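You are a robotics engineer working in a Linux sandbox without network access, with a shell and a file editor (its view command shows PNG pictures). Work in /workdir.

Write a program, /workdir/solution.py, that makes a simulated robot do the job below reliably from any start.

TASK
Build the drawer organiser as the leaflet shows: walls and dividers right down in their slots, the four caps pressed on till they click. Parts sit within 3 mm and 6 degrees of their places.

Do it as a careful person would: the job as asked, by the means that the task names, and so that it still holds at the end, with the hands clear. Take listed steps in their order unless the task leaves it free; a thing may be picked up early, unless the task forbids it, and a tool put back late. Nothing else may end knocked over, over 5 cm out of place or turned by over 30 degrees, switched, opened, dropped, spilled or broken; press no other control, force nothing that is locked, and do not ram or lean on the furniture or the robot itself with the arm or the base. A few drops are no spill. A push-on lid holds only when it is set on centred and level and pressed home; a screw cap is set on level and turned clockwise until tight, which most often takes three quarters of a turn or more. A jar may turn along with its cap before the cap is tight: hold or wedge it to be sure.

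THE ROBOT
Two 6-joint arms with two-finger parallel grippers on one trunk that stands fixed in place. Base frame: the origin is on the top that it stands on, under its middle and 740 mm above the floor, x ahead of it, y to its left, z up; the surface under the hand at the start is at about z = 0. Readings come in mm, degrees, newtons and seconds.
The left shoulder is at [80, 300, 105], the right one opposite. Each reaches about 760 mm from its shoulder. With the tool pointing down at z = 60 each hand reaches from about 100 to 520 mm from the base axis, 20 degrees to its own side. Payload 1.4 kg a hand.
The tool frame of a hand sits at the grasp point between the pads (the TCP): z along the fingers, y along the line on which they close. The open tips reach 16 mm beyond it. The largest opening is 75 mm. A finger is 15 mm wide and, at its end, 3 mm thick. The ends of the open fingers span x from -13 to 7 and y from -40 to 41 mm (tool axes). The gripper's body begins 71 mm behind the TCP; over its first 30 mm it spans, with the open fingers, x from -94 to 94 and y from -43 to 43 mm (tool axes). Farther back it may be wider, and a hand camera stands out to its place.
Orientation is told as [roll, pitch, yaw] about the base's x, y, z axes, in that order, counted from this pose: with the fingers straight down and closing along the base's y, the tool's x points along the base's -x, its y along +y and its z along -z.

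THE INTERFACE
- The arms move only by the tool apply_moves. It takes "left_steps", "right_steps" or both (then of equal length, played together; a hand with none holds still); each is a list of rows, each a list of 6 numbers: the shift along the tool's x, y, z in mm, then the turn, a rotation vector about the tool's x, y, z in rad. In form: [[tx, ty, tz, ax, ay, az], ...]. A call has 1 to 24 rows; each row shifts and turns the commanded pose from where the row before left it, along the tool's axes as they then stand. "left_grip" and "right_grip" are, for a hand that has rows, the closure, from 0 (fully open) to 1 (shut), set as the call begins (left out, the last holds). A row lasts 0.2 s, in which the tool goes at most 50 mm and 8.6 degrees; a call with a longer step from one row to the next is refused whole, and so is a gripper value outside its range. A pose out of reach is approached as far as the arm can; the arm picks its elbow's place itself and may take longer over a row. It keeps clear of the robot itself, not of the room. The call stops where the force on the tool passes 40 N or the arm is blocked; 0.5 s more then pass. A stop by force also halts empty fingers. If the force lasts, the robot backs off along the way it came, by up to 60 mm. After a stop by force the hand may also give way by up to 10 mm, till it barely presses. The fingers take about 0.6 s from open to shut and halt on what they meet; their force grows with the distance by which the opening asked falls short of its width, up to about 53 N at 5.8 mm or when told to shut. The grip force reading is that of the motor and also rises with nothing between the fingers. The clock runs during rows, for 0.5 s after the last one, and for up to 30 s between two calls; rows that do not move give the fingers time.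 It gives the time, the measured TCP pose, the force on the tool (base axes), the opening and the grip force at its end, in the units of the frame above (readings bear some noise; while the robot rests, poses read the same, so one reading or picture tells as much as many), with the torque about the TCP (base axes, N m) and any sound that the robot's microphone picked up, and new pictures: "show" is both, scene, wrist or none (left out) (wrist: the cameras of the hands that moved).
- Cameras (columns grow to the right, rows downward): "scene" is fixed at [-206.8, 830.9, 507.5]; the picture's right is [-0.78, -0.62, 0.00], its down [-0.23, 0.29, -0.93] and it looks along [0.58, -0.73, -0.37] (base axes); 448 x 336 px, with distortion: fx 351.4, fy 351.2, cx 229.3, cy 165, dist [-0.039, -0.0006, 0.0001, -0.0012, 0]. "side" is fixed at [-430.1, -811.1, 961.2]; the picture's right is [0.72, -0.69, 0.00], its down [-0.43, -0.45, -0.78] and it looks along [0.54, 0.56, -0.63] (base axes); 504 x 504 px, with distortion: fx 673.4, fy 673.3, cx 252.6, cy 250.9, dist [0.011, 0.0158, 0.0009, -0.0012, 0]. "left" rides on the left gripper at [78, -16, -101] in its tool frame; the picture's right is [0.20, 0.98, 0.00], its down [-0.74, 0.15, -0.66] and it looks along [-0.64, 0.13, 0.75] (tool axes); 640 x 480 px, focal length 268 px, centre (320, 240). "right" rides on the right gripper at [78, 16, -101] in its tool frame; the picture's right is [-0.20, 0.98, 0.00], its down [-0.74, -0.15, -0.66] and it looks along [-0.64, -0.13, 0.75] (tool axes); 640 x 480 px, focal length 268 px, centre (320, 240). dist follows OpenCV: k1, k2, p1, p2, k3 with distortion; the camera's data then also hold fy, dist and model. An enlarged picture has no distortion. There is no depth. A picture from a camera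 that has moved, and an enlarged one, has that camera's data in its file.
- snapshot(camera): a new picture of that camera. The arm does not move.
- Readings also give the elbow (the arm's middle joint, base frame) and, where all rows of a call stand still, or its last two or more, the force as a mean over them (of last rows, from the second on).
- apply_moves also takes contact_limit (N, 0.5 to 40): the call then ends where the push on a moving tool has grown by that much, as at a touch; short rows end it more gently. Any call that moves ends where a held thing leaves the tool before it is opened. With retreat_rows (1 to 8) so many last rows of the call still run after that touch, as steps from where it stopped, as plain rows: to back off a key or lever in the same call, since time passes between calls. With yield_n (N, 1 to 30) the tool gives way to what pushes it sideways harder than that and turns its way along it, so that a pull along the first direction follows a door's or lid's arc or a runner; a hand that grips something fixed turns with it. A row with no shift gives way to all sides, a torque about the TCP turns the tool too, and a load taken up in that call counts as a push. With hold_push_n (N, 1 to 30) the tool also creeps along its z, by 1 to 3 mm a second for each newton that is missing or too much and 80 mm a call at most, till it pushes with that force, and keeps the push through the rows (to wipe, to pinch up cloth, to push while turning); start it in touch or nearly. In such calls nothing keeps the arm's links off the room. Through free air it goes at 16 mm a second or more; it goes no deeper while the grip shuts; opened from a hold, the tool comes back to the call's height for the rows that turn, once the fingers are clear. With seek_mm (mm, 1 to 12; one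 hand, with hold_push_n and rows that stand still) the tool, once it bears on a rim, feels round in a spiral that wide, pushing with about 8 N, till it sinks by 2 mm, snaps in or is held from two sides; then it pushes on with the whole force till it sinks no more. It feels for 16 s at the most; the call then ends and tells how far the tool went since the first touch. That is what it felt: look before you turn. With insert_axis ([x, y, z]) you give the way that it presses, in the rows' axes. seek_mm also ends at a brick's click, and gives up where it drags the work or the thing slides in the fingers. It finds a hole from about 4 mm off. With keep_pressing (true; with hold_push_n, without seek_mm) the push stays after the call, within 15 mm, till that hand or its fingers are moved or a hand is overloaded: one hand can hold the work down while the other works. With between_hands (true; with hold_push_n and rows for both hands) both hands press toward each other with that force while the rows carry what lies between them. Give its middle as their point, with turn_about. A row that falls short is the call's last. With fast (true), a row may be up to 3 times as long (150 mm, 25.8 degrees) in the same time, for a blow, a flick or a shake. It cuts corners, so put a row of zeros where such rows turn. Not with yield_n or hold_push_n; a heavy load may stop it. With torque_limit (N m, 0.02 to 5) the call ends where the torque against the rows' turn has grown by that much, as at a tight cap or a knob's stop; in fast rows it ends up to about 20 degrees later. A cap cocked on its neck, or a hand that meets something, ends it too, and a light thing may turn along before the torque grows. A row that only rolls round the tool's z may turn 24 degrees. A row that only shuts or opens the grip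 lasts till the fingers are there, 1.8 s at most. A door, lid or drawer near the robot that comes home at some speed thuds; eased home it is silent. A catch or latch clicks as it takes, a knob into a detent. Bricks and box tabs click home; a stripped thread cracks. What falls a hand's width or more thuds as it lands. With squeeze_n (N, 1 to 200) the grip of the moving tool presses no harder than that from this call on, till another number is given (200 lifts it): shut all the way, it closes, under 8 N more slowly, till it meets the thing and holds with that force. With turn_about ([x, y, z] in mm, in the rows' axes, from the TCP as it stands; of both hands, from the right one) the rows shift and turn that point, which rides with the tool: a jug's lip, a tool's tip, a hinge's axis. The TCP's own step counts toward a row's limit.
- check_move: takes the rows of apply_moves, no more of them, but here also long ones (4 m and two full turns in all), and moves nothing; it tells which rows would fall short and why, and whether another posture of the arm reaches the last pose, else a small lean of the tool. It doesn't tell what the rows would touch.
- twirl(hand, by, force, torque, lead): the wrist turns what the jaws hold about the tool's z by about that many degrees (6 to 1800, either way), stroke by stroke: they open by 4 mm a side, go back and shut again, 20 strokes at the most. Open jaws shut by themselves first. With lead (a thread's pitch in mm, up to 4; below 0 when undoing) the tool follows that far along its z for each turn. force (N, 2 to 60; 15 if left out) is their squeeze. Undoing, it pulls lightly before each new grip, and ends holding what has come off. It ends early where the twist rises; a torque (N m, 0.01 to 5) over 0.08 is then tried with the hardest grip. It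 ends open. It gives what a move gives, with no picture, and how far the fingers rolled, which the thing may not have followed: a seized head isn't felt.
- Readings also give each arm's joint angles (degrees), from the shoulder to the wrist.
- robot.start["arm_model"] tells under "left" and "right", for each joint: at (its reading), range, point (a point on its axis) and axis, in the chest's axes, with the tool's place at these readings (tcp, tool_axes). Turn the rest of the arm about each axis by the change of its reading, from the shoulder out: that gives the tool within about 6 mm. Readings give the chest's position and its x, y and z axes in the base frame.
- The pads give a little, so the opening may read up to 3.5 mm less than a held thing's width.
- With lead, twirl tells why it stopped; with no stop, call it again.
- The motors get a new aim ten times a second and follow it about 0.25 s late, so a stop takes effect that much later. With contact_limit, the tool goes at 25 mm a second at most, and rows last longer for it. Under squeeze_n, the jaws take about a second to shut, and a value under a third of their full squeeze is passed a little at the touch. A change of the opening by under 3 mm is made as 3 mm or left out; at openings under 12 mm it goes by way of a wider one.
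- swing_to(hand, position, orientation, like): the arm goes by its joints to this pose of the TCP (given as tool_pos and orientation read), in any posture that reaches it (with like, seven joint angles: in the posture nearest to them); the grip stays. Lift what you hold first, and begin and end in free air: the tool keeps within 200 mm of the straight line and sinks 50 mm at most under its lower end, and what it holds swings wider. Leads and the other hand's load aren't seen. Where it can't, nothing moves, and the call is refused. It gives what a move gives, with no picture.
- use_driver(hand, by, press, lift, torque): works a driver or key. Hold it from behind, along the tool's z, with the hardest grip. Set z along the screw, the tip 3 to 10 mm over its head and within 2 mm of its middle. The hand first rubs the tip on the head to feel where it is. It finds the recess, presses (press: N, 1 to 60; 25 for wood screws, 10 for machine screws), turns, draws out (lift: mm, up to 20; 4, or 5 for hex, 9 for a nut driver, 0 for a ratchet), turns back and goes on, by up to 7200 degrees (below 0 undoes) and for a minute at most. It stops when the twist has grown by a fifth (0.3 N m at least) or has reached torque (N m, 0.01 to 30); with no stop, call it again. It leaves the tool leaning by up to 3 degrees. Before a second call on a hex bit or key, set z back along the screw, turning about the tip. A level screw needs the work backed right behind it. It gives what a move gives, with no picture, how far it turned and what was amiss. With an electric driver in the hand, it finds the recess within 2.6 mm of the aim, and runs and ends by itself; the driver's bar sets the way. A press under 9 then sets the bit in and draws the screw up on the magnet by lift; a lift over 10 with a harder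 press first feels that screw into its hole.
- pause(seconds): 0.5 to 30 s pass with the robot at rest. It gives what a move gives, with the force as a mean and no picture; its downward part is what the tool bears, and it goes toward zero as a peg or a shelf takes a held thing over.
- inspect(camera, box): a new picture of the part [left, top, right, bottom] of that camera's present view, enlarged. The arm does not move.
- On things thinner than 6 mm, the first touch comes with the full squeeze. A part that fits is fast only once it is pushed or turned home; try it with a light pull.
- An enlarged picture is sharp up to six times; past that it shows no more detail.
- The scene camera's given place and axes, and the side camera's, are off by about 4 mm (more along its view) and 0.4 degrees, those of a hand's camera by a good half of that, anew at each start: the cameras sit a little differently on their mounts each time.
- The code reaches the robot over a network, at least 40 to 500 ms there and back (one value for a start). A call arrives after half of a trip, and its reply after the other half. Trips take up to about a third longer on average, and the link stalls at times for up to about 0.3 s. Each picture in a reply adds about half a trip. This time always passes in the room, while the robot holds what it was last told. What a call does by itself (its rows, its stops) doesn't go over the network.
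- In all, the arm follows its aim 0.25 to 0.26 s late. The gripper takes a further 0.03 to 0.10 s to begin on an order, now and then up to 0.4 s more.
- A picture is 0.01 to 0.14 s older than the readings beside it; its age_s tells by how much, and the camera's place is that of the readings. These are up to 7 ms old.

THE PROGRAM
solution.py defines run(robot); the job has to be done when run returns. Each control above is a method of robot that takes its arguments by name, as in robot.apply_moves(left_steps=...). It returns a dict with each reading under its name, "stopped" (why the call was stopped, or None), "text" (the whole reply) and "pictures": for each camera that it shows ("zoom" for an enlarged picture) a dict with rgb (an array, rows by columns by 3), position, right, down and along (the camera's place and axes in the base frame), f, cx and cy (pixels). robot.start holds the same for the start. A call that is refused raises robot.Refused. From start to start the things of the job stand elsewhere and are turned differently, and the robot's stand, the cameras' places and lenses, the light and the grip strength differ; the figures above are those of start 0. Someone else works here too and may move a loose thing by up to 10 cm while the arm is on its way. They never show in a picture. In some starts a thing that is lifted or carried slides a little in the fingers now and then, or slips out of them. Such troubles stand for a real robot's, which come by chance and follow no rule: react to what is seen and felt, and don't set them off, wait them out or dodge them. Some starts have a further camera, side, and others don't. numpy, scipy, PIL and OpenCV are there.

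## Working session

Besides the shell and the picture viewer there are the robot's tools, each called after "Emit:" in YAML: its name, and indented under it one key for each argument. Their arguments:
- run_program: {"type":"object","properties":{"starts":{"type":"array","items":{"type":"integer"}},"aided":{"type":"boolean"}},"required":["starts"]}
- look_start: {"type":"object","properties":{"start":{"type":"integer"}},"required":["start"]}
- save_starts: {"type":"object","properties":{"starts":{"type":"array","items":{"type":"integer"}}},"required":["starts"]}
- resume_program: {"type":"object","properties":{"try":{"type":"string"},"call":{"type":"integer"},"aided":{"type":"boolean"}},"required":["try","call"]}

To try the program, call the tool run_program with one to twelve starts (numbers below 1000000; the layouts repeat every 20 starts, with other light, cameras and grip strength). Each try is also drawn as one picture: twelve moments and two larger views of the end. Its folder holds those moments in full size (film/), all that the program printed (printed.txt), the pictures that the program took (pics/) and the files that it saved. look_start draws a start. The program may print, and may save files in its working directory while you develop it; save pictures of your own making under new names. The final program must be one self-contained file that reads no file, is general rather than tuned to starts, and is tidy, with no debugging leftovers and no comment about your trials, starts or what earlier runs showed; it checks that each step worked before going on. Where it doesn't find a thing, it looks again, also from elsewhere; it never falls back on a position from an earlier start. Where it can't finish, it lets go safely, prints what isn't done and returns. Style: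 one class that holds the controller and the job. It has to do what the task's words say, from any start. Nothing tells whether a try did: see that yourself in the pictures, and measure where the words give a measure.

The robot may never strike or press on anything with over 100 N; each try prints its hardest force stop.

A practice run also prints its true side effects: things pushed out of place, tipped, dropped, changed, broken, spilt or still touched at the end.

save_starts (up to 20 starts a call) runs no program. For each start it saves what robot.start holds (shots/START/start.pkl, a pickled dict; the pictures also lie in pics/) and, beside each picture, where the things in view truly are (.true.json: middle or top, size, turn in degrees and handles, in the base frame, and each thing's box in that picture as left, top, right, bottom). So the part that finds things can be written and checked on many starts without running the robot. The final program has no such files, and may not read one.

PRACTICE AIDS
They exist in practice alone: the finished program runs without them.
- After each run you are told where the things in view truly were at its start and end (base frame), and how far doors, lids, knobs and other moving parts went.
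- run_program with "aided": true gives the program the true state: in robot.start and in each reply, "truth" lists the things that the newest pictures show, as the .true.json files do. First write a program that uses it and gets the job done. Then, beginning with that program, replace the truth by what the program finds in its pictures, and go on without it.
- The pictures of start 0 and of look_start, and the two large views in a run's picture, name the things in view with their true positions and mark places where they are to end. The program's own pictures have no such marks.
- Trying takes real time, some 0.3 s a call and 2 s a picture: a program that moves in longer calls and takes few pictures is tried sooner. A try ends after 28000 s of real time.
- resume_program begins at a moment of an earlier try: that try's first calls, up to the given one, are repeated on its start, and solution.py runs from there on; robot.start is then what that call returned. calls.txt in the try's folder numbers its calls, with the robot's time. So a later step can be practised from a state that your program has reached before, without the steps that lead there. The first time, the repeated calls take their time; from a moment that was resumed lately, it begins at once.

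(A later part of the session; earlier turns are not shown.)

```bash
cd /workdir/dev; cat src/d_grasps.py src/e_state.py src/f_motion.py src/i_insert.py
```

```text
# ---------------------------------------------------------------------------------------------
# Room for the hand, and ways to hold each kind of part

FINGER = np.array([(x, r, z, r) for z, r, low, high, count in (
    (14.5, 1.5, -6.5, 4, 4), (10, 2, -10, 4, 4), (5, 2.5, -14, 3.5, 4), (-1, 3, -19, 3, 5),
    (-8, 4, -24, 2.5, 5), (-17, 5.5, -30, 1, 5), (-28, 7.5, -39, -1, 4), (-40, 10, -50, -3.5, 4),
    (-55, 12, -93, -5.5, 6)) for x in np.linspace(low, high, count)])
PALM = np.array([(x, y, -73, 12) for x in np.linspace(-90, -4, 5) for y in (-33, -11, 11, 33)]
                + [(-44, 0, z, 38) for z in (-105, -135, -165)] + [(15, 0, -120, 14), (45, 0, -120, 14)])
PAD = np.array([(x, 0, z) for x in (-5.5, -2.5, .5, 3.5) for z in np.arange(-9.5, 16, 3)])
PAD_CELL = 9.0  # mm^2 of pad for each of its points


def hand_spheres(hand, opening):
    """Rows of x, y, z and radius in the tool's frame."""
    finger = FINGER + [0, opening / 2, 0, 0]
    return np.vstack([finger, finger * [1, -1, 1, 1], PALM, [82, -16 * SIDE[hand], -105, 20]])


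def make_room(pieces):
    """The solids of (shape, pose) pairs, ready for distance queries."""
    return Record(frames=np.array([inverse(T @ shift(*box.mean(0))) for shape, T in pieces
                                   for box in shape.solids], np.float32).reshape(-1, 4, 4),
                  halves=np.array([(box[1] - box[0]) / 2 for shape, _ in pieces
                                   for box in shape.solids], np.float32).reshape(-1, 3))


def clearance(room, poses, spheres, table=True, enough=40):
    """For each pose, the least gap between the spheres and the room's solids or the table."""
    centres, radii = carry(np.float32(poses), np.float32(spheres[:, :3])), np.float32(spheres[:, 3])
    least = np.minimum((centres[..., 2] - radii).min(-1) if table else enough, enough) + 0 * poses[:, 0, 0]
    if not len(poses):
        return least
    low, high = centres.min((0, 1)), centres.max((0, 1))
    for frame, half in zip(room.frames, room.halves):
        middle = inverse(frame)[:3, 3]
        reach = np.abs(frame[:3, :3]).T @ half + radii.max() + enough
        if (middle + reach > low).all() and (middle - reach < high).all():
            x, y, z = (np.abs(centres @ frame[k, :3] + frame[k, 3]) - half[k] for k in range(3))
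            gap = (np.sqrt(np.maximum(x, 0) ** 2 + np.maximum(y, 0) ** 2 + np.maximum(z, 0) ** 2)
                   + np.minimum(np.maximum(np.maximum(x, y), z), 0))
            least = np.minimum(least, (gap - radii).min(-1))
    return least


def make_grasps(kind):
    """Tool poses in the part's frame, with the width and the cost of each grip."""
    shape = SHAPES[kind]
    if kind == "post":
        sides, tilts, spots, width, wanted = 4, range(-180, 180, 10), product([0], (10, 20, 30, 40)), 24, 230
    elif kind == "cap":
        sides, tilts, spots, width, wanted = 4, range(-180, 180, 10), product([0], (3, 4.5, 6, 7.5, 9)), 24, 110
    else:
        along = np.arange(-105, 106, 15)
        sides, tilts, width, wanted = 2, range(-60, 61, 10), 6, 280
        spots = product(along[np.abs(along) < shape.radius - 15], (28, 38))
    poses = np.array([turn("z", 360 / sides * side) @ shift(x, 0, z) @ turn("y", tilt) @ DOWN @ shift(z=-11)
                      for (x, z), side, tilt in product(spots, range(sides), tilts)])
    boxes = shape.boxes if width == 6 else shape.solids[:1]
    pads = carry(poses, PAD)[:, :, None]
    area = PAD_CELL * ((pads > boxes[:, 0]) & (pads < boxes[:, 1])).all(-1).any(-1).sum(-1)
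    palm = clearance(make_room([(shape, EYE)]), poses, hand_spheres("left", 0)[2 * len(FINGER):], False)
    lever = norm((carry(poses, np.array([[0, 0, 5]]))[:, 0] - shape.middle)[:, :2])
    keep = (area > .55 * wanted) & (palm > 6)
    cost = 3 * np.maximum(0, 1 - area / wanted) + (lever / 70) ** 2
    return Record(poses=poses[keep], cost=cost[keep], width=width)


GRASPS = {kind: make_grasps(kind) for kind in PLACES}


# The robot's own feet and its camera mast.
ROBOT = block_shape(*([(15, y - 40, 0), (105, y + 40, 150)] for y in (-300, 300)),
                    *([(15, y - 105, 0), (105, y + 105, 10)] for y in (-300, 300)),
                    [(-60, -60, 0), (90, 60, 130)], [(-60, -40, 0), (50, 40, 400)])
REST = np.array([55, -25, 105, 70, 0, 0])
MIRROR = {"left": np.ones(6), "right": np.array([-1, 1, 1, 1, -1, -1])}

LEAN = 10
DITHER = np.array([(0, 0), (1.3, 0), (-1.3, 0), (0, 0), (0, 1.3), (0, -1.3),
                   (0, 0), (-1.6, 1), (1.6, -1), (0, 0), (-1.6, -1), (1.6, 1)])

class Builder:
    """Keeps track of the arms and the parts, and does the job."""

    def __init__(self, robot):
        self.robot = robot
        self.random = np.random.default_rng(0)
        self.arms = {}
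        for index, hand in enumerate(SIDE):
            reading = tool_reading(robot.start, hand)
            self.arms[hand] = Record(command=reading, joints=solve_joints(hand, reading), play=np.zeros(6),
                                     opening=robot.start[hand + "_grip_width"], tint=None, part=None,
                                     slots=np.arange(36) + 36 * index)
        # The filter's state: both arms' calibrations, then the bottom's x, y and yaw.
        self.state = np.zeros(75)
        self.doubt = np.diag(np.r_[ARM_DOUBT, ARM_DOUBT, 0, 0, 0] ** 2)
        self.parts = []
        self.fixtures = []
        self.assembly = SHAPES["bottom"]

    # -----------------------------------------------------------------------------------------
    # Where the hands truly are

    def joint_errors(self, hand, joints):
        arm = self.arms[hand]
        state = self.state[arm.slots]
        return (state[OFFSET] + state[SAG] * weight_levers(hand, joints) + state[PLAY] * arm.play
                + state[LOCAL])

    def foot(self, hand):
        state = self.state[self.arms[hand].slots][FOOT]
        return twist(state * [1, 1, 1, RAD, RAD, RAD], np.array([60, 300 * SIDE[hand], 0]))

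    def frames(self, hand, joints=None):
        joints = self.arms[hand].joints if joints is None else joints
        foot = self.foot(hand)
        return [foot @ frame for frame in links(hand, joints + self.joint_errors(hand, joints))]

    def tool(self, hand, joints=None):
        return self.frames(hand, joints)[-1]

    def mount(self, hand):
        return CAMERA[hand] @ twist(self.state[self.arms[hand].slots][MOUNT] * [1, 1, 1, RAD, RAD, RAD])

    def joints_for(self, hand, tool):
        """The joint readings at which the tool truly has this pose."""
        joints = solve_joints(hand, inverse(self.foot(hand)) @ tool)
        return joints - self.joint_errors(hand, joints)

    def bottom(self):
        x, y, yaw = self.state[-3:]
        return shift(x, y) @ turn("z", yaw)

    def note_joints(self, hand, joints):
        """Follows the backlash, and lets the local part of the calibration fade with travel."""
        arm = self.arms[hand]
        travel, arm.joints = joints - arm.joints, joints
        arm.play = np.clip(arm.play + travel / .1, -1, 1)
        slots, fade = arm.slots[LOCAL], np.exp(-np.abs(travel) / 8)
        self.state[slots] *= fade
        self.doubt[slots] *= fade[:, None]
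        self.doubt[:, slots] *= fade
        self.doubt[slots, slots] += (1 - fade ** 2) * ARM_DOUBT[LOCAL] ** 2

    def unsettle(self, distance, degrees):
        """Allows for the bottom having been moved."""
        self.doubt[-3:, -3:] += np.diag([distance, distance, degrees]) ** 2

    def sensitivity(self, hand):
        """How the bottom seems to twist about its middle, seen from this hand, per unit of state."""
        arm, frames = self.arms[hand], self.frames(hand)
        middle = carry(self.bottom(), self.assembly.middle[None])[0]
        joints = jacobian(frames, middle)
        out = np.zeros((6, len(self.state)))
        out[:, arm.slots] = -np.hstack([
            joints, joints * weight_levers(hand, arm.joints), joints * arm.play, joints,
            screws(frames[-1] @ self.mount(hand), middle), screws(shift(60, 300 * SIDE[hand]), middle)])
        out[:, -3:] = screws(shift(*self.state[-3:-1]), middle)[:, [0, 1, 5]]
        return out, middle

    def calibrate(self, views):
        """Updates the filter from views of the assembly, all taken where one hand now stands."""
        hand = views[0].hand
        slope, middle = self.sensitivity(hand)
        floor = doubts(.1, .1, .1, .02, .02, .02) ** 2
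        spread = np.linalg.cholesky(slope @ self.doubt @ slope.T + floor)
        start, size = self.bottom(), norm(norm(spread[:3])) + 150 * norm(norm(spread[3:]))
        if size > 4:
            trials = twist(self.random.normal(size=(3000, 6)) @ spread.T, middle) @ start
            start = climb(lambda poses, slack: support(views, self.assembly, poses, slack),
                          trials, self.assembly.middle, spread / 2, size / 5, brood=100, rounds=8)[0][0]
        others = self.in_hand(hand)
        fit = refine(views, self.assembly, start, spread, others)
        if fit.count < 25 or fit.quality < .4:
            return fit, False
        seen = inverse(views[0].pose) @ fit.pose
        weight = np.linalg.solve(np.eye(6) + fit.information @ floor, fit.information)
        before, mounts = self.state.copy(), {hand: self.mount(hand) for hand in SIDE}
        for _ in range(3):
            slope, middle = self.sensitivity(hand)
            miss = untwist(self.tool(hand) @ self.mount(hand) @ seen @ inverse(self.bottom()), middle)
            gain = self.doubt @ slope.T @ np.linalg.solve(
                np.eye(6) + weight @ slope @ self.doubt @ slope.T, weight)
            self.state = before + gain @ (miss + slope @ (self.state - before))
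        self.doubt = self.doubt - gain @ slope @ self.doubt
        self.doubt = (self.doubt + self.doubt.T) / 2
        for view in views:
            view.pose = self.camera(hand)
        for hand, arm in self.arms.items():
            if arm.part:
                arm.part.hold = self.mount(hand) @ inverse(mounts[hand]) @ arm.part.hold
        return fit, True

    def in_hand(self, hand):
        part = self.arms[hand].part
        return [(part.shape, self.tool(hand) @ part.hold)] if part else []

    def spot_bottom(self, view):
        """A rough pose of the bottom from its colour, or None."""
        colours = chroma(view)
        ground = on_level(view, np.dstack(np.meshgrid(range(640), range(480))), 12)
        area = (view.free > 0) & (np.abs(ground[..., :2] - [380, -50]) < [280, 380]).all(-1)
        wood = np.percentile(colours[area], 40, axis=0)
        colours -= wood
        mask = np.uint8(area & (colours[..., 1] > .25) & (np.abs(colours[..., 0] + .15) < .4))
        count, labels, stats, _ = cv2.connectedComponentsWithStats(
            cv2.morphologyEx(mask, cv2.MORPH_OPEN, np.ones((9, 9))))
        if count < 2 or stats[1:, 4].max() < 6000:
            return None
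        mask = labels == 1 + stats[1:, 4].argmax()
        layer = soften(view, mask, 4)
        rim = SHAPES["bottom"].points[:240:3] * [1, 1, 0] + [0, 0, 12]
        x, y = (ground[mask][:, :2].mean(0) + self.random.normal(size=(3000, 2)) * 40).T
        poses, scores = climb(
            lambda poses, _: cover([view], [layer], rim * [.9, .87, 1], poses)
            - cover([view], [layer], rim * [1.1, 1.13, 1], poses),
            shift(x, y) @ turn("z", self.random.uniform(-90, 90, 3000)),
            np.zeros(3), doubts(15, 15, 0, 0, 0, 6), 0)
        return poses[0] if scores[0] > .45 else None

    def place_bottom(self, hand, T):
        """Starts the bottom's pose afresh from where this hand sees it."""
        self.state[-3:] = T[0, 3], T[1, 3], np.degrees(np.arctan2(T[1, 0], T[0, 0]))
        slope = self.sensitivity(hand)[0][[0, 1, 5]]
        follow = np.eye(len(self.state))
        follow[-3:] = np.c_[-np.linalg.solve(slope[:, -3:], slope[:, :-3]), np.zeros((3, 3))]
        self.doubt = follow @ self.doubt @ follow.T
        self.unsettle(5, 2)

    # -----------------------------------------------------------------------------------------
    # Moving

    def send(self, hand, commands=(), still=0, opening=None, **options):
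        """Plays commanded poses, then some still rows; returns whether all of it ran."""
        arm = self.arms[hand]
        path = [arm.command]
        for goal in commands:
            start, step = path[-1], untwist(inverse(path[-1]) @ goal)
            count = int(max(norm(step[:3]) / 45, norm(step[3:]) / .14)) + 1
            path.extend(start @ twist(np.outer(np.arange(1, count + 1) / count, step)))
        path = np.array(path + path[-1:] * still)
        rows = untwist(inverse(path[:-1]) @ path[1:])
        if opening is not None:
            options[hand + "_grip"] = float(np.clip(1 - opening / 75, 0, 1))
        for first in range(0, len(rows), 24):
            reply = self.robot.apply_moves(**{hand + "_steps": rows[first:first + 24].tolist()}, **options)
            self.take_readings(reply)
            if reply["stopped"]:
                arm.command = tool_reading(reply, hand)
                return False
        arm.command = path[-1]
        return True

    def take_readings(self, reply):
        self.reply = reply
        for hand, arm in self.arms.items():
            self.note_joints(hand, solve_joints(hand, tool_reading(reply, hand)))
            arm.opening = reply[hand + "_grip_width"]

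    def send_joints(self, hand, joints, **options):
        return self.send(hand, links(hand, np.clip(joints, JOINT_LOW, JOINT_HIGH))[-1], **options)

    def line(self, hand, goal, pace=15, **options):
        """Moves the tool straight to goal, by pace mm a row."""
        start = self.tool(hand)
        step = untwist(inverse(start) @ goal)
        count = int(max(norm(step[:3]), 200 * norm(step[3:])) / pace) + 1
        joints = self.joints_for(hand, start @ twist(np.outer(np.arange(1, count + 1) / count, step)))
        joints += FRICTION * np.tanh((joints - self.arms[hand].joints) / .3)
        return np.isfinite(joints).all() and self.send_joints(hand, joints, **options)

    def miss(self, hand, goal, points):
        """How far points, given in the tool's frame, are from where the pose goal puts them."""
        return carry(self.tool(hand), points) - carry(goal, points)

    def settle(self, hand, goal, points, sideways=.5, upright=1.5, tries=5):
        """Works against the joints' friction until the points are near enough to their aims."""
        arm = self.arms[hand]
        for _ in range(tries):
            miss = self.miss(hand, goal, points)
            if norm(miss[:, :2]).max() < sideways and np.abs(miss[:, 2]).max() < upright:
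                return True
            aim = self.joints_for(hand, goal)
            lead = np.clip(solve_joints(hand, arm.command) - arm.joints, -.8, .8)
            way = np.sign(aim - arm.joints) * (np.abs(aim - arm.joints) > .12)
            lead += way * np.maximum(0, FRICTION / 2 - way * lead)
            if not np.isfinite(aim + lead).all() or not self.send_joints(hand, [aim + lead]):
                break
        return False

    def room(self, *without):
        """Everything on the table but these parts."""
        return make_room([(self.assembly, self.bottom()), (ROBOT, EYE), *self.fixtures,
                          *((part.shape, part.pose) for part in self.parts
                            if part.state == "loose" and not any(part is other for other in without))])

    def bulk(self, hand, opening):
        """Spheres round the hand and what it holds."""
        spheres, part = hand_spheres(hand, opening), self.arms[hand].part
        if part:
            points = carry(part.hold, part.shape.points[::2])
            spheres = np.vstack([spheres, np.c_[points, np.ones(len(points))]])
        return spheres

    def route(self, hand, goal, opening):
        """A path of joint angles to goal that keeps clear of everything known, or None."""
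        start, room = self.arms[hand].joints, self.room()
        spheres = self.bulk(hand, max(opening, self.arms[hand].opening))
        errors, foot = self.joint_errors(hand, goal), self.foot(hand)
        wrist = np.array([(0, 0, z, 45) for z in (0, 40, 80)])

        def gaps(joints):
            frames = links(hand, joints + errors)
            tools = foot @ frames[-1]
            return tools, np.minimum(clearance(room, tools, spheres, enough=20),
                                     clearance(room, foot @ frames[4], wrist, enough=20))

        def path_through(corners):
            path = []
            for a, b in zip(corners, corners[1:]):
                count = int(np.abs((b - a) * [1.6, 1.6, 1.3, 1, 1, .7]).max() / 1.5) + 1
                path.extend(a + np.outer(np.arange(1, count + 1) / count, b - a))

        ends, end_gaps = gaps(np.array([start, goal]))
        raise_by = np.array([0, -1, 0, 0, 0, 0])
        plans = [[start + a * raise_by, goal + b * raise_by]
                 for a, b in sorted(product((0, 7, 15, 26), repeat=2), key=sum)]
        for _ in range(150):
            a, b = (end + self.random.uniform(4, 24) * raise_by
                    + self.random.normal(size=6) * [2, 3, 5, 5, 3, 3] for end in (start, goal))
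            between = (a + b) / 2 + self.random.normal(size=6) * [12, 8, 12, 12, 12, 25] + 8 * raise_by
            plans.append(list(np.clip([a, between, b], JOINT_LOW + 3, JOINT_HIGH - 3)))
        for plan in plans:
            path = path_through([start, *plan, goal])
            for stride in (6, 1):
                tools, gap = gaps(path[::stride])
                away = norm(tools[:, None, :3, 3] - ends[:, :3, 3]) + 2 * angle_between(tools[:, None], ends)
                needed = (end_gaps - 1.5 + .2 * np.maximum(away - 60, 0)).min(1)
                if (gap < np.minimum(16, needed)).any():
                    break
            else:
                return path
        return None

    def travel(self, hand, goal, opening=None):
        """Goes to these joint angles by a free path."""
        arm = self.arms[hand]
        other = "left" if hand == "right" else "right"
        if np.abs(goal - REST * MIRROR[hand]).max() > 1:
            self.rest(other)
        path = self.route(hand, goal, opening or arm.opening) if np.isfinite(goal).all() else None
        if path is None:
            return False
        marks = [0]
        for index in range(len(path)):
            ramp = min(len(marks), 1 + (len(path) - index) // 3, 5)
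            if index - marks[-1] >= ramp or index == len(path) - 1:
                marks.append(index)
        if not self.send_joints(hand, path[marks[1:]], still=1, opening=opening):
            return False
        # What the joints miss by beyond their friction is an error in the reckoned command.
        arm.command = links(hand, arm.joints - .85 * np.clip(arm.joints - goal, -.7, .7))[-1]
        return True

    def rest(self, hand):
        if np.abs(self.arms[hand].joints - REST * MIRROR[hand]).max() > 3:
            self.travel(hand, REST * MIRROR[hand])

    def press(self, hand, stages, point, **options):
        """Goes through stages of (pose, force, rows), leaning on the soft joints so as to push
        down with each force at point, which is given in the tool's frame."""
        path = [solve_joints(hand, self.arms[hand].command)]
        for goal, force, rows in stages:
            aim = self.joints_for(hand, goal)
            aim += FRICTION * np.tanh((aim - self.arms[hand].joints) / .3)
            levers = jacobian(self.frames(hand, aim), carry(goal, point[None])[0])[:3] / RAD / 1000
            step = aim + levers[2] * -force / STIFFNESS - path[-1]
            path.extend(path[-1] + np.outer(np.arange(1, rows + 1) / rows, step))
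        return np.isfinite(path).all() and self.send_joints(hand, path[1:], **options)

    # -----------------------------------------------------------------------------------------
    # Looking

    def camera(self, hand):
        return self.tool(hand) @ self.mount(hand)

    def view(self, hand, points=None):
        """A picture from this hand, enlarged round the points if they fill little of it."""
        camera = self.camera(hand)
        half = 320
        if points is not None:
            pixels, depth = project(Record(pose=camera, focal=268, centre=np.array([320, 240])), points)
            sharpest = max(56, 19000 / depth.min())
            low, high = np.clip([pixels.min(0), pixels.max(0)], 0, [640, 480])
            half = 4 * int(np.ceil(max(sharpest, *((high - low) / [2, 1.5] + 8)) / 4))
        if half < 260:
            size = np.array([half, half * 3 // 4])
            middle = np.clip(np.int32((low + high) / 2), size, [640, 480] - size)
            box = np.r_[middle - size, middle + size].tolist()
            picture = self.robot.inspect(camera=hand, box=box)["pictures"]["zoom"]
        else:
            picture = self.robot.snapshot(camera=hand)["pictures"][hand]
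        return make_view(picture, camera, hand, self.arms[hand].opening, self.arms[hand].tint)

    # -----------------------------------------------------------------------------------------
    # Putting a held part in its place

    def feet(self, hand, place):
        """How far the held part's feet are from their seats, in the place's axes."""
        part = self.arms[hand].part
        now = inverse(self.bottom() @ place) @ self.tool(hand) @ part.hold
        return carry(now, FEET[part.kind]) - FEET[part.kind]

    def enter(self, hand, place, height, aside):
        """Tries once to get past the mouth at this height; walls lean in with one edge first."""
        part = self.arms[hand].part
        mouth = self.bottom() @ place @ shift(*aside, height)
        feet, back = carry(part.hold, FEET[part.kind]), inverse(part.hold)
        if "wall" in part.kind:
            def at(side, degrees, ahead, z):
                return (mouth @ shift(0, side * (3 + ahead), z) @ turn("x", -side * degrees)
                        @ shift(y=-3 * side) @ back)

            side = max((1, -1), key=lambda side: joint_room(self.joints_for(hand, at(side, LEAN, 0, 0))))
            over = at(side, LEAN, -2.5, 4)
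            stages = [(at(side, LEAN, -2.5, -5), 0, 4), (at(side, LEAN, 3, -6), 0, 4),
                      (at(side, 0, 3, -7), 0, 5), (at(side, 0, 0, -12), 0, 3)]
        else:
            over = shift(z=3.5) @ mouth @ back
            stages = [(shift(z=-2) @ mouth @ back, 0, 3), (shift(z=-10) @ mouth @ back, 0, 3)]
        if not self.line(hand, shift(z=1) @ over, pace=6):
            return False
        self.settle(hand, over, feet, 1 if "wall" in part.kind else .6)
        say("over", self.feet(hand, place))
        self.press(hand, stages, feet.mean(0))
        say("in", self.robot.n, self.feet(hand, place))
        return self.feet(hand, place)[:, 2].max() < height - 4.5

    def lower(self, hand, place, goal):
        """Lowers the part in its slot step by step; returns whether it got down to this height."""
        part = self.arms[hand].part
        seat, point = self.bottom() @ place, carry(part.hold, FEET[part.kind]).mean(0)
        lowest, stuck = np.inf, 0
        while stuck < 2:
            feet = self.feet(hand, place)
            say("lower", self.robot.n, feet, stuck)
            if feet[:, 2].max() < goal + 3.5:
                return True
            if np.abs(feet[:, :2]).max() > 6 or np.ptp(feet[:, 2]) > 7:
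                return False
            height = feet[:, 2].mean()
            stuck, lowest = (0, height) if height < lowest - 3 else (stuck + 1, lowest)
            step = seat @ shift(z=max(height - 14, goal or -4))
            if not self.press(hand, [(step @ inverse(part.hold), 0, 4)], point):
                return False
        return False

    def insert(self, hand, place, attempt):
        """Takes the held part through each mouth down to its seat; returns whether it is there."""
        mouths = MOUTHS[self.arms[hand].part.kind]
        for height, below in zip(mouths, (*mouths[1:], None)):
            for aside in np.roll(DITHER, -3 * attempt, 0)[:3 if height < mouths[0] else 2]:
                if self.enter(hand, place, height, aside):
                    break
            else:
                return False
            if not self.lower(hand, place, below + 6 if below else 0):
                return False
        return True
```

```bash
cd /workdir/dev; cat devkit.py ex1.py ex2run.py dbg.py off.py t.py t2.py t3.py
```

```text
# ======================================= dev only
import pickle, time, os
np.set_printoptions(precision=2,suppress=True,linewidth=190); cv2.setNumThreads(1)
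class Counting:
    def __init__(s,r): s.r=r; s.n=0; s.start=r.start; s.Refused=r.Refused; s.truth=r.start.get('truth'); s.log=[]
    def __getattr__(s,name):
        def f(**k):
            s.n+=1; r=getattr(s.r,name)(**k); s.truth=r.get('truth') or s.truth
            with open('log.txt','a') as o:
                hs=[h for h in SIDE if h+'_steps' in k]
                o.write('%d %s '%(s.n,name)+' '.join('%s rows %d pos %s F %s M %s w %s J %s'%(h,len(k[h+'_steps']),r[h+'_tool_pos'],r[h+'_force'],r[h+'_moment'],r[h+'_grip_width'],r[h+'_joint angles']) for h in hs)+' '+' / '.join(l for l in r['text'].split('\n') if not l.startswith(('left_','right_','chest','time','truth')))[:300]+'\n')
            if r.get('stopped'): print('   [%d] STOP'%s.n,r['stopped'])
            for l in r['text'].split('\n'):
                if 'sound' in l or 'hear' in l: print('   [%d]'%s.n,l)
            return r
        return f
def canvas(v,k=1,g=.7): return cv2.resize(np.uint8(255*np.clip(v.image[...,::-1]/255.,0,1)**g),None,fx=k,fy=k,interpolation=cv2.INTER_CUBIC)
def overlay(v,pieces,col=(0,255,0),r=5):
    img=canvas(v)
    for i,(sh,T) in enumerate(pieces):
        ix=visible_edges(v,sh,T,pieces[:i]+pieces[i+1:])
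        for u in project(v,carry(T,sh.points[ix]))[0]: cv2.circle(img,tuple(np.int32(u*8)),r,col,-1,cv2.LINE_AA,3)
    return img
def deg(x): return np.r_[x[:3],x[3:]/RAD]
def checkpoint(b,name):
    pickle.dump(({k:v for k,v in b.__dict__.items() if k not in('robot','reply')},b.robot.n),open(f'ck_{name}.pkl','wb')); print('checkpoint',name,b.robot.n)
def restore(b,path):
    d,n=pickle.load(open(path,'rb')); b.__dict__.update(d); b.robot.n=n
def shot(b,v,pieces,tag=''): cv2.imwrite('o%04d_%s.jpg'%(b.robot.n,tag),overlay(v,pieces))
def say(*a): print('   ',*[np.round(x,1).ravel() if isinstance(x,np.ndarray) else '%.2f'%x if isinstance(x,float) else x for x in a])
KIND={'long organiser wall':'long wall','short organiser wall':'short wall','corner post':'post','post cap':'cap','organiser bottom':'bottom'}
def begin(b):
    found=False
    Q=[[-20,3,78,70,-30,102],[-42,10,76,78,-20,105],[-45,-15,110,78,0,0],[-70,0,75,76,42,-102],[-28,-10,82,80,33,-95]]
    b.assembly=SHAPES['bottom']; b.state[-3]=1000
    for h in SIDE:
        for q in Q:
            assert b.travel(h,q*MIRROR[h]); v=b.view(h)
            if not found: b.place_bottom(h,b.spot_bottom(v)); found=True
            f,ok=b.calibrate([v]); print(h,ok,'%.2f'%f.quality,end='; ')
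    out=[]
    for t in b.robot.start['truth']:
        k=KIND.get(t['name'],t['name']); out.append((k,shift(*t['centre'])@turn('z',t['yaw'])@shift(*-SHAPES[k].middle)))
    B=min((out[0][1],out[0][1]@turn('z',180)),key=lambda T:angle_between(T,b.bottom())); G=b.bottom()@inverse(B)
    b.parts=[Record(kind=k,shape=SHAPES[k],pose=G@T,state='loose',hold=None) for k,T in out[1:]]
    L=[p.pose for p in b.parts if p.kind=='long wall'][1]@shift(z=-9.5); R=[p.pose for p in b.parts if p.kind=='cross divider'][0]@shift(z=-9.5)
    b.fixtures=[(rack_shape(132,-78,211,(-46,0,46),102,(111,176)),L),(rack_shape(114,-119,119,(-96,-48,0,48,96),57),R),(block_shape([(-320,0,-5),(105,305,0)]),L@shift(y=243)@turn('x',62))]
    b.placed=[(SHAPES['bottom'],EYE)]
def feas(b,h,k,T,lift,room,op,M=6):
    G=T@GRASPS[k].poses; m=np.minimum(joint_room(b.joints_for(h,G)),joint_room(b.joints_for(h,shift(z=lift)@G)))
    ok=m>M; ok[ok]=clearance(room,G[ok],hand_spheres(h,op))>(.5 if k=='cap' else 3)
    tilt=np.degrees(np.arccos(np.clip(-G[:,2,2],-1,1)))
    return np.where(ok,GRASPS[k].cost+(tilt/40)**2+2/np.maximum(m,1),np.inf)
def choose(b,part,slots,hands=SIDE):
    k=part.kind; best=(np.inf,); w=GRASPS[k].width
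    for h in hands:
        c=feas(b,h,k,part.pose,35,b.room(part),w+20)
        for i,S in slots:
            for A in ALIKE[k]:
                d=c+feas(b,h,k,b.bottom()@S@A@shift(z=3*(k=='cap')),25 if w>6 else 64,b.room(part),w+8)
                if d.min()<best[0]: best=(d.min(),h,GRASPS[k].poses[d.argmin()],S@A,i)
    return best
def squared(hold,shape):
    n=hold[:3,:3][:,np.abs(hold[1,:3]).argmax()]; n=n*np.sign(n[1]); m=carry(hold,shape.middle[None])[0]
    return twist(np.r_[0,-m[1],0,np.cross(n,[0,1,0])],m)@hold
def see_hold(b,h,part,d=(1.5,.7,1.5,.5,2,.5)):
    T=b.tool(h); v=of_held(b.view(h,carry(T@part.hold,part.shape.points))); f=locate([v],part.shape,T@part.hold,doubts(*d,T))
    new=inverse(T)@f.pose; print('  hold q %.2f n %d'%(f.quality,f.count),deg(untwist(new@inverse(part.hold))),'off square',deg(untwist(new@inverse(squared(new,part.shape))))[[1,3,5]]); shot(b,v,[(part.shape,f.pose)],'hold')
    if f.quality>.5: part.hold=new
def take(b,h,part,g):
    w=GRASPS[part.kind].width; sh=part.shape
    assert b.travel(h,b.joints_for(h,shift(z=35)@part.pose@g),opening=w+20)
    v=b.view(h,carry(part.pose,sh.points)); S=doubts(2,2,.5,.5,.5,2) if w>6 else doubts(2,2,.4,.7,.2,.5,part.pose)
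    f=locate([v],sh,part.pose,S,[(p.shape,p.pose) for p in b.parts if p is not part and p.state=='loose']); print('take',part.kind,h,'q %.2f'%f.quality,deg(untwist(f.pose@inverse(part.pose),part.pose[:3,3])),'tool',deg(untwist(part.pose@g@DOWN))); shot(b,v,[(sh,f.pose)],'take'); part.pose=f.pose
    G=part.pose@g; b.line(h,G,pace=10); ok=b.settle(h,G,np.array([[0,0,10.]]),1,1)
    T0=b.tool(h); b.send(h,still=6,opening=0); print('  width',b.arms[h].opening,'moved',deg(untwist(inverse(T0)@b.tool(h))))
    part.hold=squared(inverse(b.tool(h))@part.pose,sh); part.state='held'; b.arms[h].part=part
    b.line(h,shift(z=35)@b.tool(h),pace=8,still=1); see_hold(b,h,part)
def err(b,h,part,S): return deg(untwist(inverse(b.bottom()@S)@b.tool(h)@part.hold))
def hover(b,h,part,S,z):
    assert b.travel(h,b.joints_for(h,b.bottom()@S@shift(z=z)@inverse(part.hold)))
    v=refind(b,h); shot(b,v,[(b.assembly,b.bottom())]+b.in_hand(h),'hover')
    see_hold(b,h,part,(.5,.5,.5,.3,.5,.3))
def release(b,h,part,S):
    b.send_joints(h,[b.arms[h].joints]); b.send(h,still=3,opening=GRASPS[part.kind].width+12); b.arms[h].part=None; part.state='placed'; part.place=S
    b.line(h,shift(z=32)@b.tool(h),pace=8,still=1)
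    b.placed.append((part.shape,S)); b.assembly=joined(b.placed); b.unsettle(.5,.2)
    T=b.bottom()@S; v=b.view(h,carry(T,part.shape.points)); f=locate([v],part.shape,T,doubts(1,1,2,1,1,1,T),[(sh,b.bottom()@P) for sh,P in b.placed[:-1]]); print('  after q %.2f'%f.quality,deg(untwist(inverse(T)@f.pose))); shot(b,v,[(part.shape,f.pose)],'after')
def put_post(b,h,part,S):
    hover(b,h,part,S,24)
    for n in range(6):
        at=lambda z:b.bottom()@S@shift(z=z)@inverse(part.hold); pt=carry(part.hold,np.array([[0,0,-9.]]))[0]
        b.line(h,at(12),pace=5); b.settle(h,at(12),pt[None]); e=err(b,h,part,S)
        b.press(h,[(at(7),-2*UP,4),(at(0),-3*UP,4)],pt); print('  straight',e[:3],'->',err(b,h,part,S))
        if err(b,h,part,S)[2]<3: break
        b.line(h,at(24),pace=4); refind(b,h)
    release(b,h,part,S)
UP=np.array([0,0,1.])
def lean_in(b,h,part,S,u,corner,entry,theta=12,back=2,Fz=3,Fl=5,off=(0,0),verbose=True,deep=0):
    W=shift(*off)@b.bottom()@S; uw=W[:3,:3]@u; E=W@shift(z=entry); pivot=carry(E,corner[None])[0]; pt=carry(part.hold,corner[None])[0]
    at=lambda a,bk,dz:shift(*(dz*UP-bk*uw))@twist(np.r_[0,0,0,np.cross(UP,uw)*a*RAD],pivot)@E@inverse(part.hold)
    def say(t):
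        if verbose: print('   ',t,(carry(inverse(b.bottom()@S@shift(z=entry))@b.tool(h),pt[None])[0]-corner),err(b,h,part,S)[3:],b.reply[h+'_force'])
    b.line(h,at(theta,back,5),pace=6); b.settle(h,at(theta,back,4),pt[None],.8,2,3); say('hover')
    st=[(at(theta,back,-1),-Fz*UP,4),(at(theta,0,-2),Fl*uw-Fz*UP,4),(at(theta/2,0,-2),Fl*uw-Fz*UP,4),(at(0,0,-3),Fl*uw-Fz*UP,4),(at(0,0,-7),-Fz*UP,4)]
    if verbose:
        for s in st: b.press(h,[s],pt); say('st')
    else: b.press(h,st,pt)
    return at,pt
def refind(b,h,tag=''):
    v=b.view(h); old=b.state[-3:].copy(); d0=b.doubt.copy()
    for dd in ((1,.4),(5,2),(20,6)):
        b.doubt=d0.copy(); b.unsettle(*dd); f,ok=b.calibrate([v])
        if ok: break
    print('  plate',ok,'q %.2f'%f.quality,dd,b.state[-3:]-old); return v
def ends(b,h,part,S):
    L=part.shape.boxes[:,1,0].max(); P=carry(inverse(b.bottom()@S)@b.tool(h)@part.hold,np.array([[-L,0,0],[L,0,0.]])); return 'x %.1f y %.1f %.1f z %.1f %.1f roll %.1f'%(P[:,0].mean(),*P[:,1],*P[:,2],err(b,h,part,S)[3])
def wall_in(b,h,part,S,s,theta=12,back=3.5,Fz=3,Fl=1.3,off=0,yaw=0,verbose=True):
    W=b.bottom()@S@shift(y=off)@turn('z',yaw); uw=s*W[:3,1]; E=W@shift(z=55); corner=np.array([0,3.*s,0]); pivot=carry(E,corner[None])[0]; pt=carry(part.hold,corner[None])[0]
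    L=part.shape.boxes[:,1,0].max(); tips=carry(part.hold,corner+[[-L,0,0],[L,0,0]])
    at=lambda a,bk,dz:shift(*(dz*UP-bk*uw))@twist(np.r_[0,0,0,np.cross(UP,uw)*a*RAD],pivot)@E@inverse(part.hold)
    b.line(h,at(theta,back,5),pace=6); b.settle(h,at(theta,back,4),tips,1,2,3); print('    hover',ends(b,h,part,S))
    st=[(at(theta,back,-1),-Fz*UP,4),(at(theta,0,-2),Fl*uw-Fz*UP,5),(at(theta/2,0,-2),Fl*uw-Fz*UP,4),(at(0,0,-3),Fl*uw-Fz*UP,4),(at(0,0,-8),-Fz*UP,4)]
    if verbose:
        for x in st: b.press(h,[x],pt); print('    st',ends(b,h,part,S),b.reply[h+'_force'][2])
    else: b.press(h,st,pt); print('    end',ends(b,h,part,S))
    return at,pt
def wall_in2(b,h,part,S,s,theta,back,over,d1,D=EYE):
    W=b.bottom()@S@D; uw=s*W[:3,1]; E=W@shift(z=55); corner=np.array([0,3.*s,0]); pivot=carry(E,corner[None])[0]; pt=carry(part.hold,corner[None])[0]
    L=part.shape.boxes[:,1,0].max(); tips=carry(part.hold,corner+[[-L,0,0],[L,0,0]]); O=np.zeros(3)
    at=lambda a,bk,dz:shift(*(dz*UP-bk*uw))@twist(np.r_[0,0,0,np.cross(UP,uw)*a*RAD],pivot)@E@inverse(part.hold)
    b.line(h,at(theta,back,5),pace=8); b.settle(h,at(theta,back,4),tips,1,2,3); t=ends(b,h,part,S)[:-10]
    b.press(h,[(at(theta,back,-d1),O,4),(at(theta,back,-d1),O,1),(at(theta,-over,-d1-1),O,4)],pt); t+=' | '+ends(b,h,part,S)[:-10]
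    b.press(h,[(at(0,-over,-d1-3),O,6),(at(0,0,-16),O,4)],pt); print(' ',s,t,'|',ends(b,h,part,S)[:-9])
    return at,pt
def put(b,h,part,S,tries=4):
    hover(b,h,part,S,ENTRY[part.kind]+12); print("  bias",bias(b,h,part,S))
    for n in range(tries):
        lead=None
        if part.kind in LEADS:
            M=b.bottom()@S@shift(z=ENTRY[part.kind]); lead=max(LEADS[part.kind],key=lambda l:joint_room(b.joints_for(h,M@leaning(l,LEAN,0,0)@inverse(part.hold))))
        if b.enter(h,S,lead,(0,0)) and b.sink(h,S): return True
        shot(b,b.view(h),[],'stuck'); b.send_joints(h,[b.arms[h].joints]); b.line(h,b.bottom()@S@shift(z=ENTRY[part.kind]+12)@inverse(part.hold),pace=4); refind(b,h)
def job(b,kind,n,slots=None):
    slots=slots or list(enumerate(PLACES[kind]))
    for _ in range(n):
        c,part=min(((choose(b,p,slots),p) for p in b.parts if p.kind==kind and p.state=='loose'),key=lambda x:x[0][0]); _,h,g,S,i=c; slots=[s for s in slots if s[0]!=i]
        take(b,h,part,g); assert put(b,h,part,S); release(b,h,part,S)
def true_in_plate(b,kind,guess):
    """true middle of the part nearest to guess (plate frame), using my plate yaw corrected by the seated posts"""
    tr=b.robot.truth; B=[t for t in tr if 'bottom' in t['name']]
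    if not B: return None
    c=np.r_[B[0]['centre'][:2],0]; T=shift(*c)@turn('z',b.state[-1]+getattr(b,'dyaw',0))
    P=[carry(inverse(T),np.array([t['centre']],float))[0] for t in tr if KIND.get(t['name'],t['name'])=='post']; P=[p for p in P if norm(np.abs(p)-[123,88,35])<9]
    if len(P)>=3:
        b.dyaw=getattr(b,'dyaw',0)+np.degrees(np.mean([np.cross(np.sign(p[:2])*[123,88],p[:2])/(123**2+88**2) for p in P])); T=shift(*c)@turn('z',b.state[-1]+b.dyaw)
    P=[carry(inverse(T),np.array([t['centre']],float))[0] for t in tr if KIND.get(t['name'],t['name'])==kind]
    return min(P,key=lambda p:norm(p-guess)) if P else None
def bias(b,h,part,S,hold=None):
    hold=part.hold if hold is None else hold
    g=carry(inverse(b.bottom())@b.tool(h)@hold,part.shape.middle[None])[0]; t=true_in_plate(b,part.kind,g)
    return None if t is None else (g-t)@S[:3,:3]
def see_hold(b,h,part,first=None):
    first=first is None
    T=b.tool(h); sh=part.shape; v=of_held(b.view(h,carry(T@part.hold,sh.points))); thin=GRASPS[part.kind].width<10
    A=refine([v],sh,T@part.hold,doubts(.6,.6,.5,.6,.4,.6,T) if first else doubts(.1,.1,.1,.1,.1,.1,T),reaches=(10,8,6,4,3,2,2) if first else (3,2))
    Bf=locate([v],sh,A.pose,doubts(4,.1,4,.1,4,.1,T))
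    mv=norm(carry(Bf.pose,sh.points)-carry(A.pose,sh.points)).max()
    f=Bf if Bf.quality>A.quality+.06 and mv>1 else A
    new=inverse(T)@f.pose; print('  hold qA %.2f qB %.2f mv %.1f n %d'%(A.quality,Bf.quality,mv,f.count),'SLIP'*(f is Bf),deg(untwist(new@inverse(part.hold))),'off square',deg(untwist(new@inverse(squared(new,part.shape))))[[1,3,5]]); shot(b,v,[(part.shape,f.pose)],'hold')
    if f.quality>.5: part.hold=new
def see_hold(b,h,part,first=None):
    first=first is None
    T=b.tool(h); sh=part.shape; v=of_held(b.view(h,carry(T@part.hold,sh.points))); thin=GRASPS[part.kind].width<10
    A=refine([v],sh,T@part.hold,doubts(.6,.6,.5,.6,.4,.6,T) if first else doubts(.2,.3,.2,.3,.15,.3,T),reaches=(10,8,6,4,3,2,2) if first else (5,3,2))
    Bf=locate([v],sh,A.pose,doubts(4,.3,4,.3,4,.3,T))
    mv=norm(carry(Bf.pose,sh.points)-carry(A.pose,sh.points)).max()
    f=Bf if Bf.quality>A.quality+.08 and mv>1.2 else A
    new=inverse(T)@f.pose; print('  hold qA %.2f qB %.2f mv %.1f n %d'%(A.quality,Bf.quality,mv,f.count),'SLIP'*(f is Bf),deg(untwist(new@inverse(part.hold))),'off square',deg(untwist(new@inverse(squared(new,part.shape))))[[1,3,5]]); shot(b,v,[(part.shape,f.pose)],'hold')
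    if f.quality>.5: part.hold=new
def put(b,h,part,S,tries=3):
    hover(b,h,part,S,MOUTHS[part.kind][0]+12); print("  bias",bias(b,h,part,S))
    for n in range(tries):
        if b.insert(h,S,n): return True
        b.send_joints(h,[b.arms[h].joints]); b.line(h,b.bottom()@S@shift(z=MOUTHS[part.kind][0]+12)@inverse(part.hold),pace=4); refind(b,h)
def take_cap(b,h,part,g):
    sh=part.shape; V=[]
    for off in (shift(y=-70,z=-75),shift(z=-35)):
        assert b.travel(h,b.joints_for(h,part.pose@g@off),opening=44); V.append(showing(b.view(h,carry(part.pose,sh.points)),'cap'))
    for vs in (V[:1],V[1:],V):
        f=locate(vs,sh,part.pose,doubts(3,3,3,3,3,3)); print('take q %.2f'%f.quality,f.pose[:3,3],deg(untwist(f.pose@inverse(part.pose)))[3:])
    part.pose=f.pose; shot(b,V[1],[(sh,f.pose)],'take')
    G=part.pose@g; b.line(h,G,pace=10); ok=b.settle(h,G,np.array([[0,0,10.]]),1,1)
    T0=b.tool(h); b.send(h,still=6,opening=0); print('  width',b.arms[h].opening,'moved',deg(untwist(inverse(T0)@b.tool(h))))
    part.hold=squared(inverse(b.tool(h))@part.pose,sh); part.state='held'; b.arms[h].part=part
    b.line(h,shift(z=35)@b.tool(h),pace=8,still=1); cap_hold(b,h,part)
def cap_hold(b,h,part):
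    T=b.tool(h); sh=part.shape; v=showing(of_held(b.view(h,carry(T@part.hold,sh.points))),'cap')
    for S in (doubts(4,.5,4,.5,4,.5,T),doubts(.4,.4,.4,.3,.4,.3,T)):
        f=locate([v],sh,T@part.hold,S); new=inverse(T)@f.pose; print('  hold q %.2f n %d'%(f.quality,f.count),deg(untwist(new@inverse(part.hold),part.hold[:3,3])),'off square',deg(untwist(new@inverse(squared(new,sh))))[[1,3,5]])
    shot(b,v,[(sh,f.pose)],'hold'); part.hold=new
def run(robot):
    b=Builder(Counting(robot)); restore(b,'/workdir/runs/026_start7/ck_capin.pkl'); h='left'; part=b.arms[h].part; S=b.S
    tr=lambda:(b.view(h),true_in_plate(b,'cap',S[:3,3])-S[:3,3]-[0,0,.5])[1]
    b.send_joints(h,[b.arms[h].joints]); b.send(h,still=3,opening=38); b.arms[h].part=None; part.state='placed'
    b.line(h,shift(z=25)@b.tool(h),pace=8,still=1); print(tr()); b.send(h,still=3,opening=0)
    top=carry(b.bottom()@S,np.array([[0,0,14.5]]))[0]; r=np.random.default_rng(0)
    R=turn('z',r.uniform(-180,180,4000))@turn('y',r.uniform(-25,35,4000))@turn('x',r.uniform(-20,20,4000))@DOWN
    tips=np.array([(x,y,16) for x in (-6,4.5) for y in (-2.5,2.5)]); low=carry(R,tips); pt=tips[low[...,2].argmin(1)]
    G=shift(*top)@R@pose(position=-pt); J=b.joints_for(h,G); ok=joint_room(J)>15
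    tau=np.array([jacobian(b.frames(h,j),top)[2]/RAD/1000 for j in J[ok]]); i=norm(tau/STIFFNESS).argmin(); print(tau[i]/STIFFNESS*30,J[ok][i]); G=G[ok][i]; pt=pt[ok][i]
    assert b.travel(h,b.joints_for(h,shift(z=12)@G)); b.line(h,shift(z=3)@G,pace=5); b.settle(h,shift(z=3)@G,pt[None],1.5,2)
    for F in (5,10,15,20,24,27,30,33,36,39):
        ok=b.press(h,[(G,F,3)],pt); print(F,carry(b.tool(h),pt[None])[0]-top,b.reply[h+'_force'],tr())
        if not ok or 'click' in b.reply['text']: break
    print(b.reply['text'][-400:].split('truth')[0],list(b.reply))
    b.line(h,shift(z=20)@G,pace=5); print(tr())
import glob,pickle,os,time
HERE=os.path.dirname(os.path.abspath('/workdir/dev/dbg.py'))
open('/tmp/all_src.py','w').write(''.join(open(f).read() for f in sorted(glob.glob('/workdir/dev/src/*.py'))))
exec(compile(open('/tmp/all_src.py').read(),'/tmp/all_src.py','exec'))
np.set_printoptions(precision=2,suppress=True,linewidth=190); cv2.setNumThreads(1)
def canvas(v,k=1,g=.7): return cv2.resize(np.uint8(255*np.clip(v.image[...,::-1]/255.,0,1)**g),None,fx=k,fy=k,interpolation=cv2.INTER_CUBIC)
def draw(v,pieces,k=1,img=None,col=(0,255,0),r=6):
    if img is None: img=canvas(v,k)
    for i,(sh,T) in enumerate(pieces):
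        ix=visible_edges(v,sh,T,pieces[:i]+pieces[i+1:])
        for u in project(v,carry(T,sh.points[ix]))[0]: cv2.circle(img,tuple(np.int32(((u+.5)*k-.5)*8)),r,col,-1,cv2.LINE_AA,3)
    return img
def grid(ims,cols,out='/workdir/dev/m.png',size=None):
    if size: ims=[cv2.resize(i,size,interpolation=cv2.INTER_AREA) for i in ims]
    ims=list(ims)
    while len(ims)%cols: ims.append(ims[0]*0)
    cv2.imwrite(out,np.vstack([np.hstack(ims[i:i+cols]) for i in range(0,len(ims),cols)]))
def survey(s): return pickle.load(open(glob.glob(f'/workdir/runs/00[78]_start{s}/log.pkl')[0],'rb'))
def plane(v,T,x0,x1,y0,y1,k):
    X,Y=np.meshgrid(np.arange(x0,x1,1/k),np.arange(y1,y0,-1/k)); u=project(v,carry(T,np.dstack([X,Y,0*X])))[0]
    return cv2.remap(canvas(v),np.float32(u),None,cv2.INTER_CUBIC)
from dbg import *
def replay(s,verbose=False):
    log,pics=survey(s); st=pickle.load(open(f'/workdir/shots/{s%20}/start.pkl','rb'))
    b=Builder(Record(start=st)); found=False; out=[]; n=0
    for p in pics:
        h=p['cam']
        for name,k,r in log[n:p['n']]:
            for hh in SIDE:
                if hh+'_tool_pos' in r: b.note_joints(hh,solve_joints(hh,tool_reading(r,hh)))
        n=p['n']; v=make_view(p['pic'],b.tool(h)@b.mount(h),h,75); v.joints=b.arms[h].joints; v.play=b.arms[h].play; v.truth=p['read']['truth']; out.append(v)
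        if v.focal>270: continue
        if not found:
            if len(out)<2: continue
            T=b.spot_bottom(v)
            if T is None: print('no plate'); continue
            b.place_bottom(h,T); found=True
        T0=v.pose; t=time.time(); fit,ok=b.calibrate([v]); v.fit=fit; v.plate=b.bottom()
        d=untwist(v.pose@inverse(T0),T0[:3,3]); d[3:]/=RAD; v.d=d
        if verbose: print(h,ok,'q %.2f n %d strain %.1f t %.1f'%(fit.quality,fit.count,fit.strain,time.time()-t),d,b.state[-3:])
    return b,out,st
KIND={'long organiser wall':'long wall','short organiser wall':'short wall','corner post':'post','post cap':'cap','organiser bottom':'bottom'}
def truth_parts(b,truth):
    out=[]
    for t in truth:
        k=KIND.get(t['name'],t['name'])
        if k in SHAPES: out.append((k,shift(*t['centre'])@turn('z',t['yaw'])@shift(*-SHAPES[k].middle),t))
    B=[T for k,T,t in out if k=='bottom'][0]; B=min((B,B@turn('z',180)),key=lambda T:angle_between(T,b.bottom())); G=b.bottom()@inverse(B)
    return [(k,G@T,t) for k,T,t in out]
def loaded(s):
    f=f'/tmp/loaded{s}.pkl'
    if os.path.exists(f):
        state,doubt,poses=pickle.load(open(f,'rb')); log,pics=survey(s); st=pickle.load(open(f'/workdir/shots/{s%20}/start.pkl','rb'))
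        b=Builder(Record(start=st)); b.state=state; b.doubt=doubt; out=[make_view(p['pic'],T,p['cam'],75) for p,T in zip(pics,poses)]
    else:
        b,out,st=replay(s); b.state[18:24]=0; b.state[54:60]=0
        for v in out: b.arms[v.hand].play=v.play; v.pose=b.tool(v.hand,v.joints)@b.mount(v.hand)
        pickle.dump((b.state,b.doubt,[v.pose for v in out]),open(f,'wb'))
    import json
    return b,out,truth_parts(b,json.load(open(f'/workdir/shots/{s%20}/pics/000_scene.true.json'))['things'])
if __name__=='__main__':
    import sys
    for s in map(int,sys.argv[1:]):
        b,out,st=replay(s,len(sys.argv)<4); tr=survey(s)[1][2]['read']['truth']; tr=[t for t in tr if 'bottom' in t['name']][0]
        print(s,b.state[-3:],tr['centre'][:2],tr['yaw'],' '.join('%.2f'%v.fit.quality for v in out if hasattr(v,'fit')),'|',' '.join('%.1f'%norm(v.d[:3]) for v in out if hasattr(v,'fit')))
        pickle.dump(b.state,open(f'/tmp/st{s}.pkl','wb'))
from off import *
import sys
def prep(s):
    b,V,tr=loaded(s)
    for h in SIDE:
        px=[]
        for v in V:
            if v.hand==h and v.focal<270:
                g=on_level(v,np.dstack(np.meshgrid(range(0,640,4),range(0,480,4))),0)[...,:2]
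                px.append(chroma(v)[::4,::4][(v.free[::4,::4]>0)&(np.abs(g-[350,0])<[250,500]).all(-1)])
        t=np.median(np.vstack(px),0)
        for v in V:
            if v.hand==h: v.tint=t
    return b,V,tr
if __name__=='__main__':
  for s in map(int,sys.argv[1:]):
    b,V,tr=prep(s); r=np.random.default_rng(0); o=''
    W=[v for v in V if v.focal<270]
    for (sh,load),vs,ref in zip(RACKS,([V[0],V[5],V[6]],[V[9],V[12],V[13],V[14]]),([T for k,T,t in tr if k=='long wall'][1],[T for k,T,t in tr if k=='cross divider'][0])):
        t0=time.time(); f=find_rack(vs,joined([(sh,EYE)]+[(SHAPES[k],T) for k,T in load]),r); e=untwist(inverse(ref)@f.pose); o+=' q %.2f n %d e %.0f %.0f %.0f %.1f t %.1f |'%(f.quality,f.count,*e[:3],e[5]/RAD,time.time()-t0)
        if load[0][0]=='long wall': L=f.pose
    t0=time.time(); T,sc=find_leaflet(W,r); e=untwist(inverse(L)@T); print(s,o,'leaf %.2f %.0f %.0f %.1f t %.1f'%(sc,e[0],e[1],e[5]/RAD,time.time()-t0))
from t import *
for s in map(int,sys.argv[1:]):
    b,V,tr=prep(s); r=np.random.default_rng(0); o=''
    W=[v for v in V if v.focal<270]; known=[]
    for (sh,load),vs,ref in zip(RACKS,([V[0],V[5],V[6]],[V[9],V[12],V[13],V[14]]),([T for k,T,t in tr if k=='long wall'][1],[T for k,T,t in tr if k=='cross divider'][0])):
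        f=find_rack(vs,sh,load,r); e=untwist(inverse(ref)@f.pose); o+=' %.0f'%(e[5]/RAD)
        if load[0][0]=='long wall': L=f.pose
        known+=[(sh,f.pose)]+[(SHAPES[k],f.pose@T) for k,T in load]
    T=find_leaflet(W,r); e=untwist(inverse(L)@T); o+=' leaf %.0f %.0f %.1f'%(e[0],e[1],e[5]/RAD); known+=[(STAND,T),(SHAPES['bottom'],b.bottom())]
    pickle.dump(known,open(f'/tmp/known{s}.pkl','wb'))
    for kind in ('post','cap'):
        t0=time.time(); sp=find_spots(W,kind,known); P=np.array([carry(T,SHAPES[k].middle[None])[0] for k,T,t in tr if k==kind])
        o+=' | %s %.1f'%(kind,time.time()-t0)+''.join(' %.0f(%.0f)'%(w,norm(P-p).min()) for p,w in sp[:7])
    print(s,o)
from t import *
ims=[]
for s,i in ((20,1),(27,1),(33,1),(25,6),(35,8),(24,1),(22,3),(37,1)):
    b,V,tr=prep(s); v=V[i]; c=chroma(v)-v.tint
    im=canvas(v); m=own_colour(v,'post'); im2=im.copy(); im2[m]=(0,0,255); im2[v.free==0]//=3
    ims+=[im2]
grid(ims,4,size=(480,360))
```

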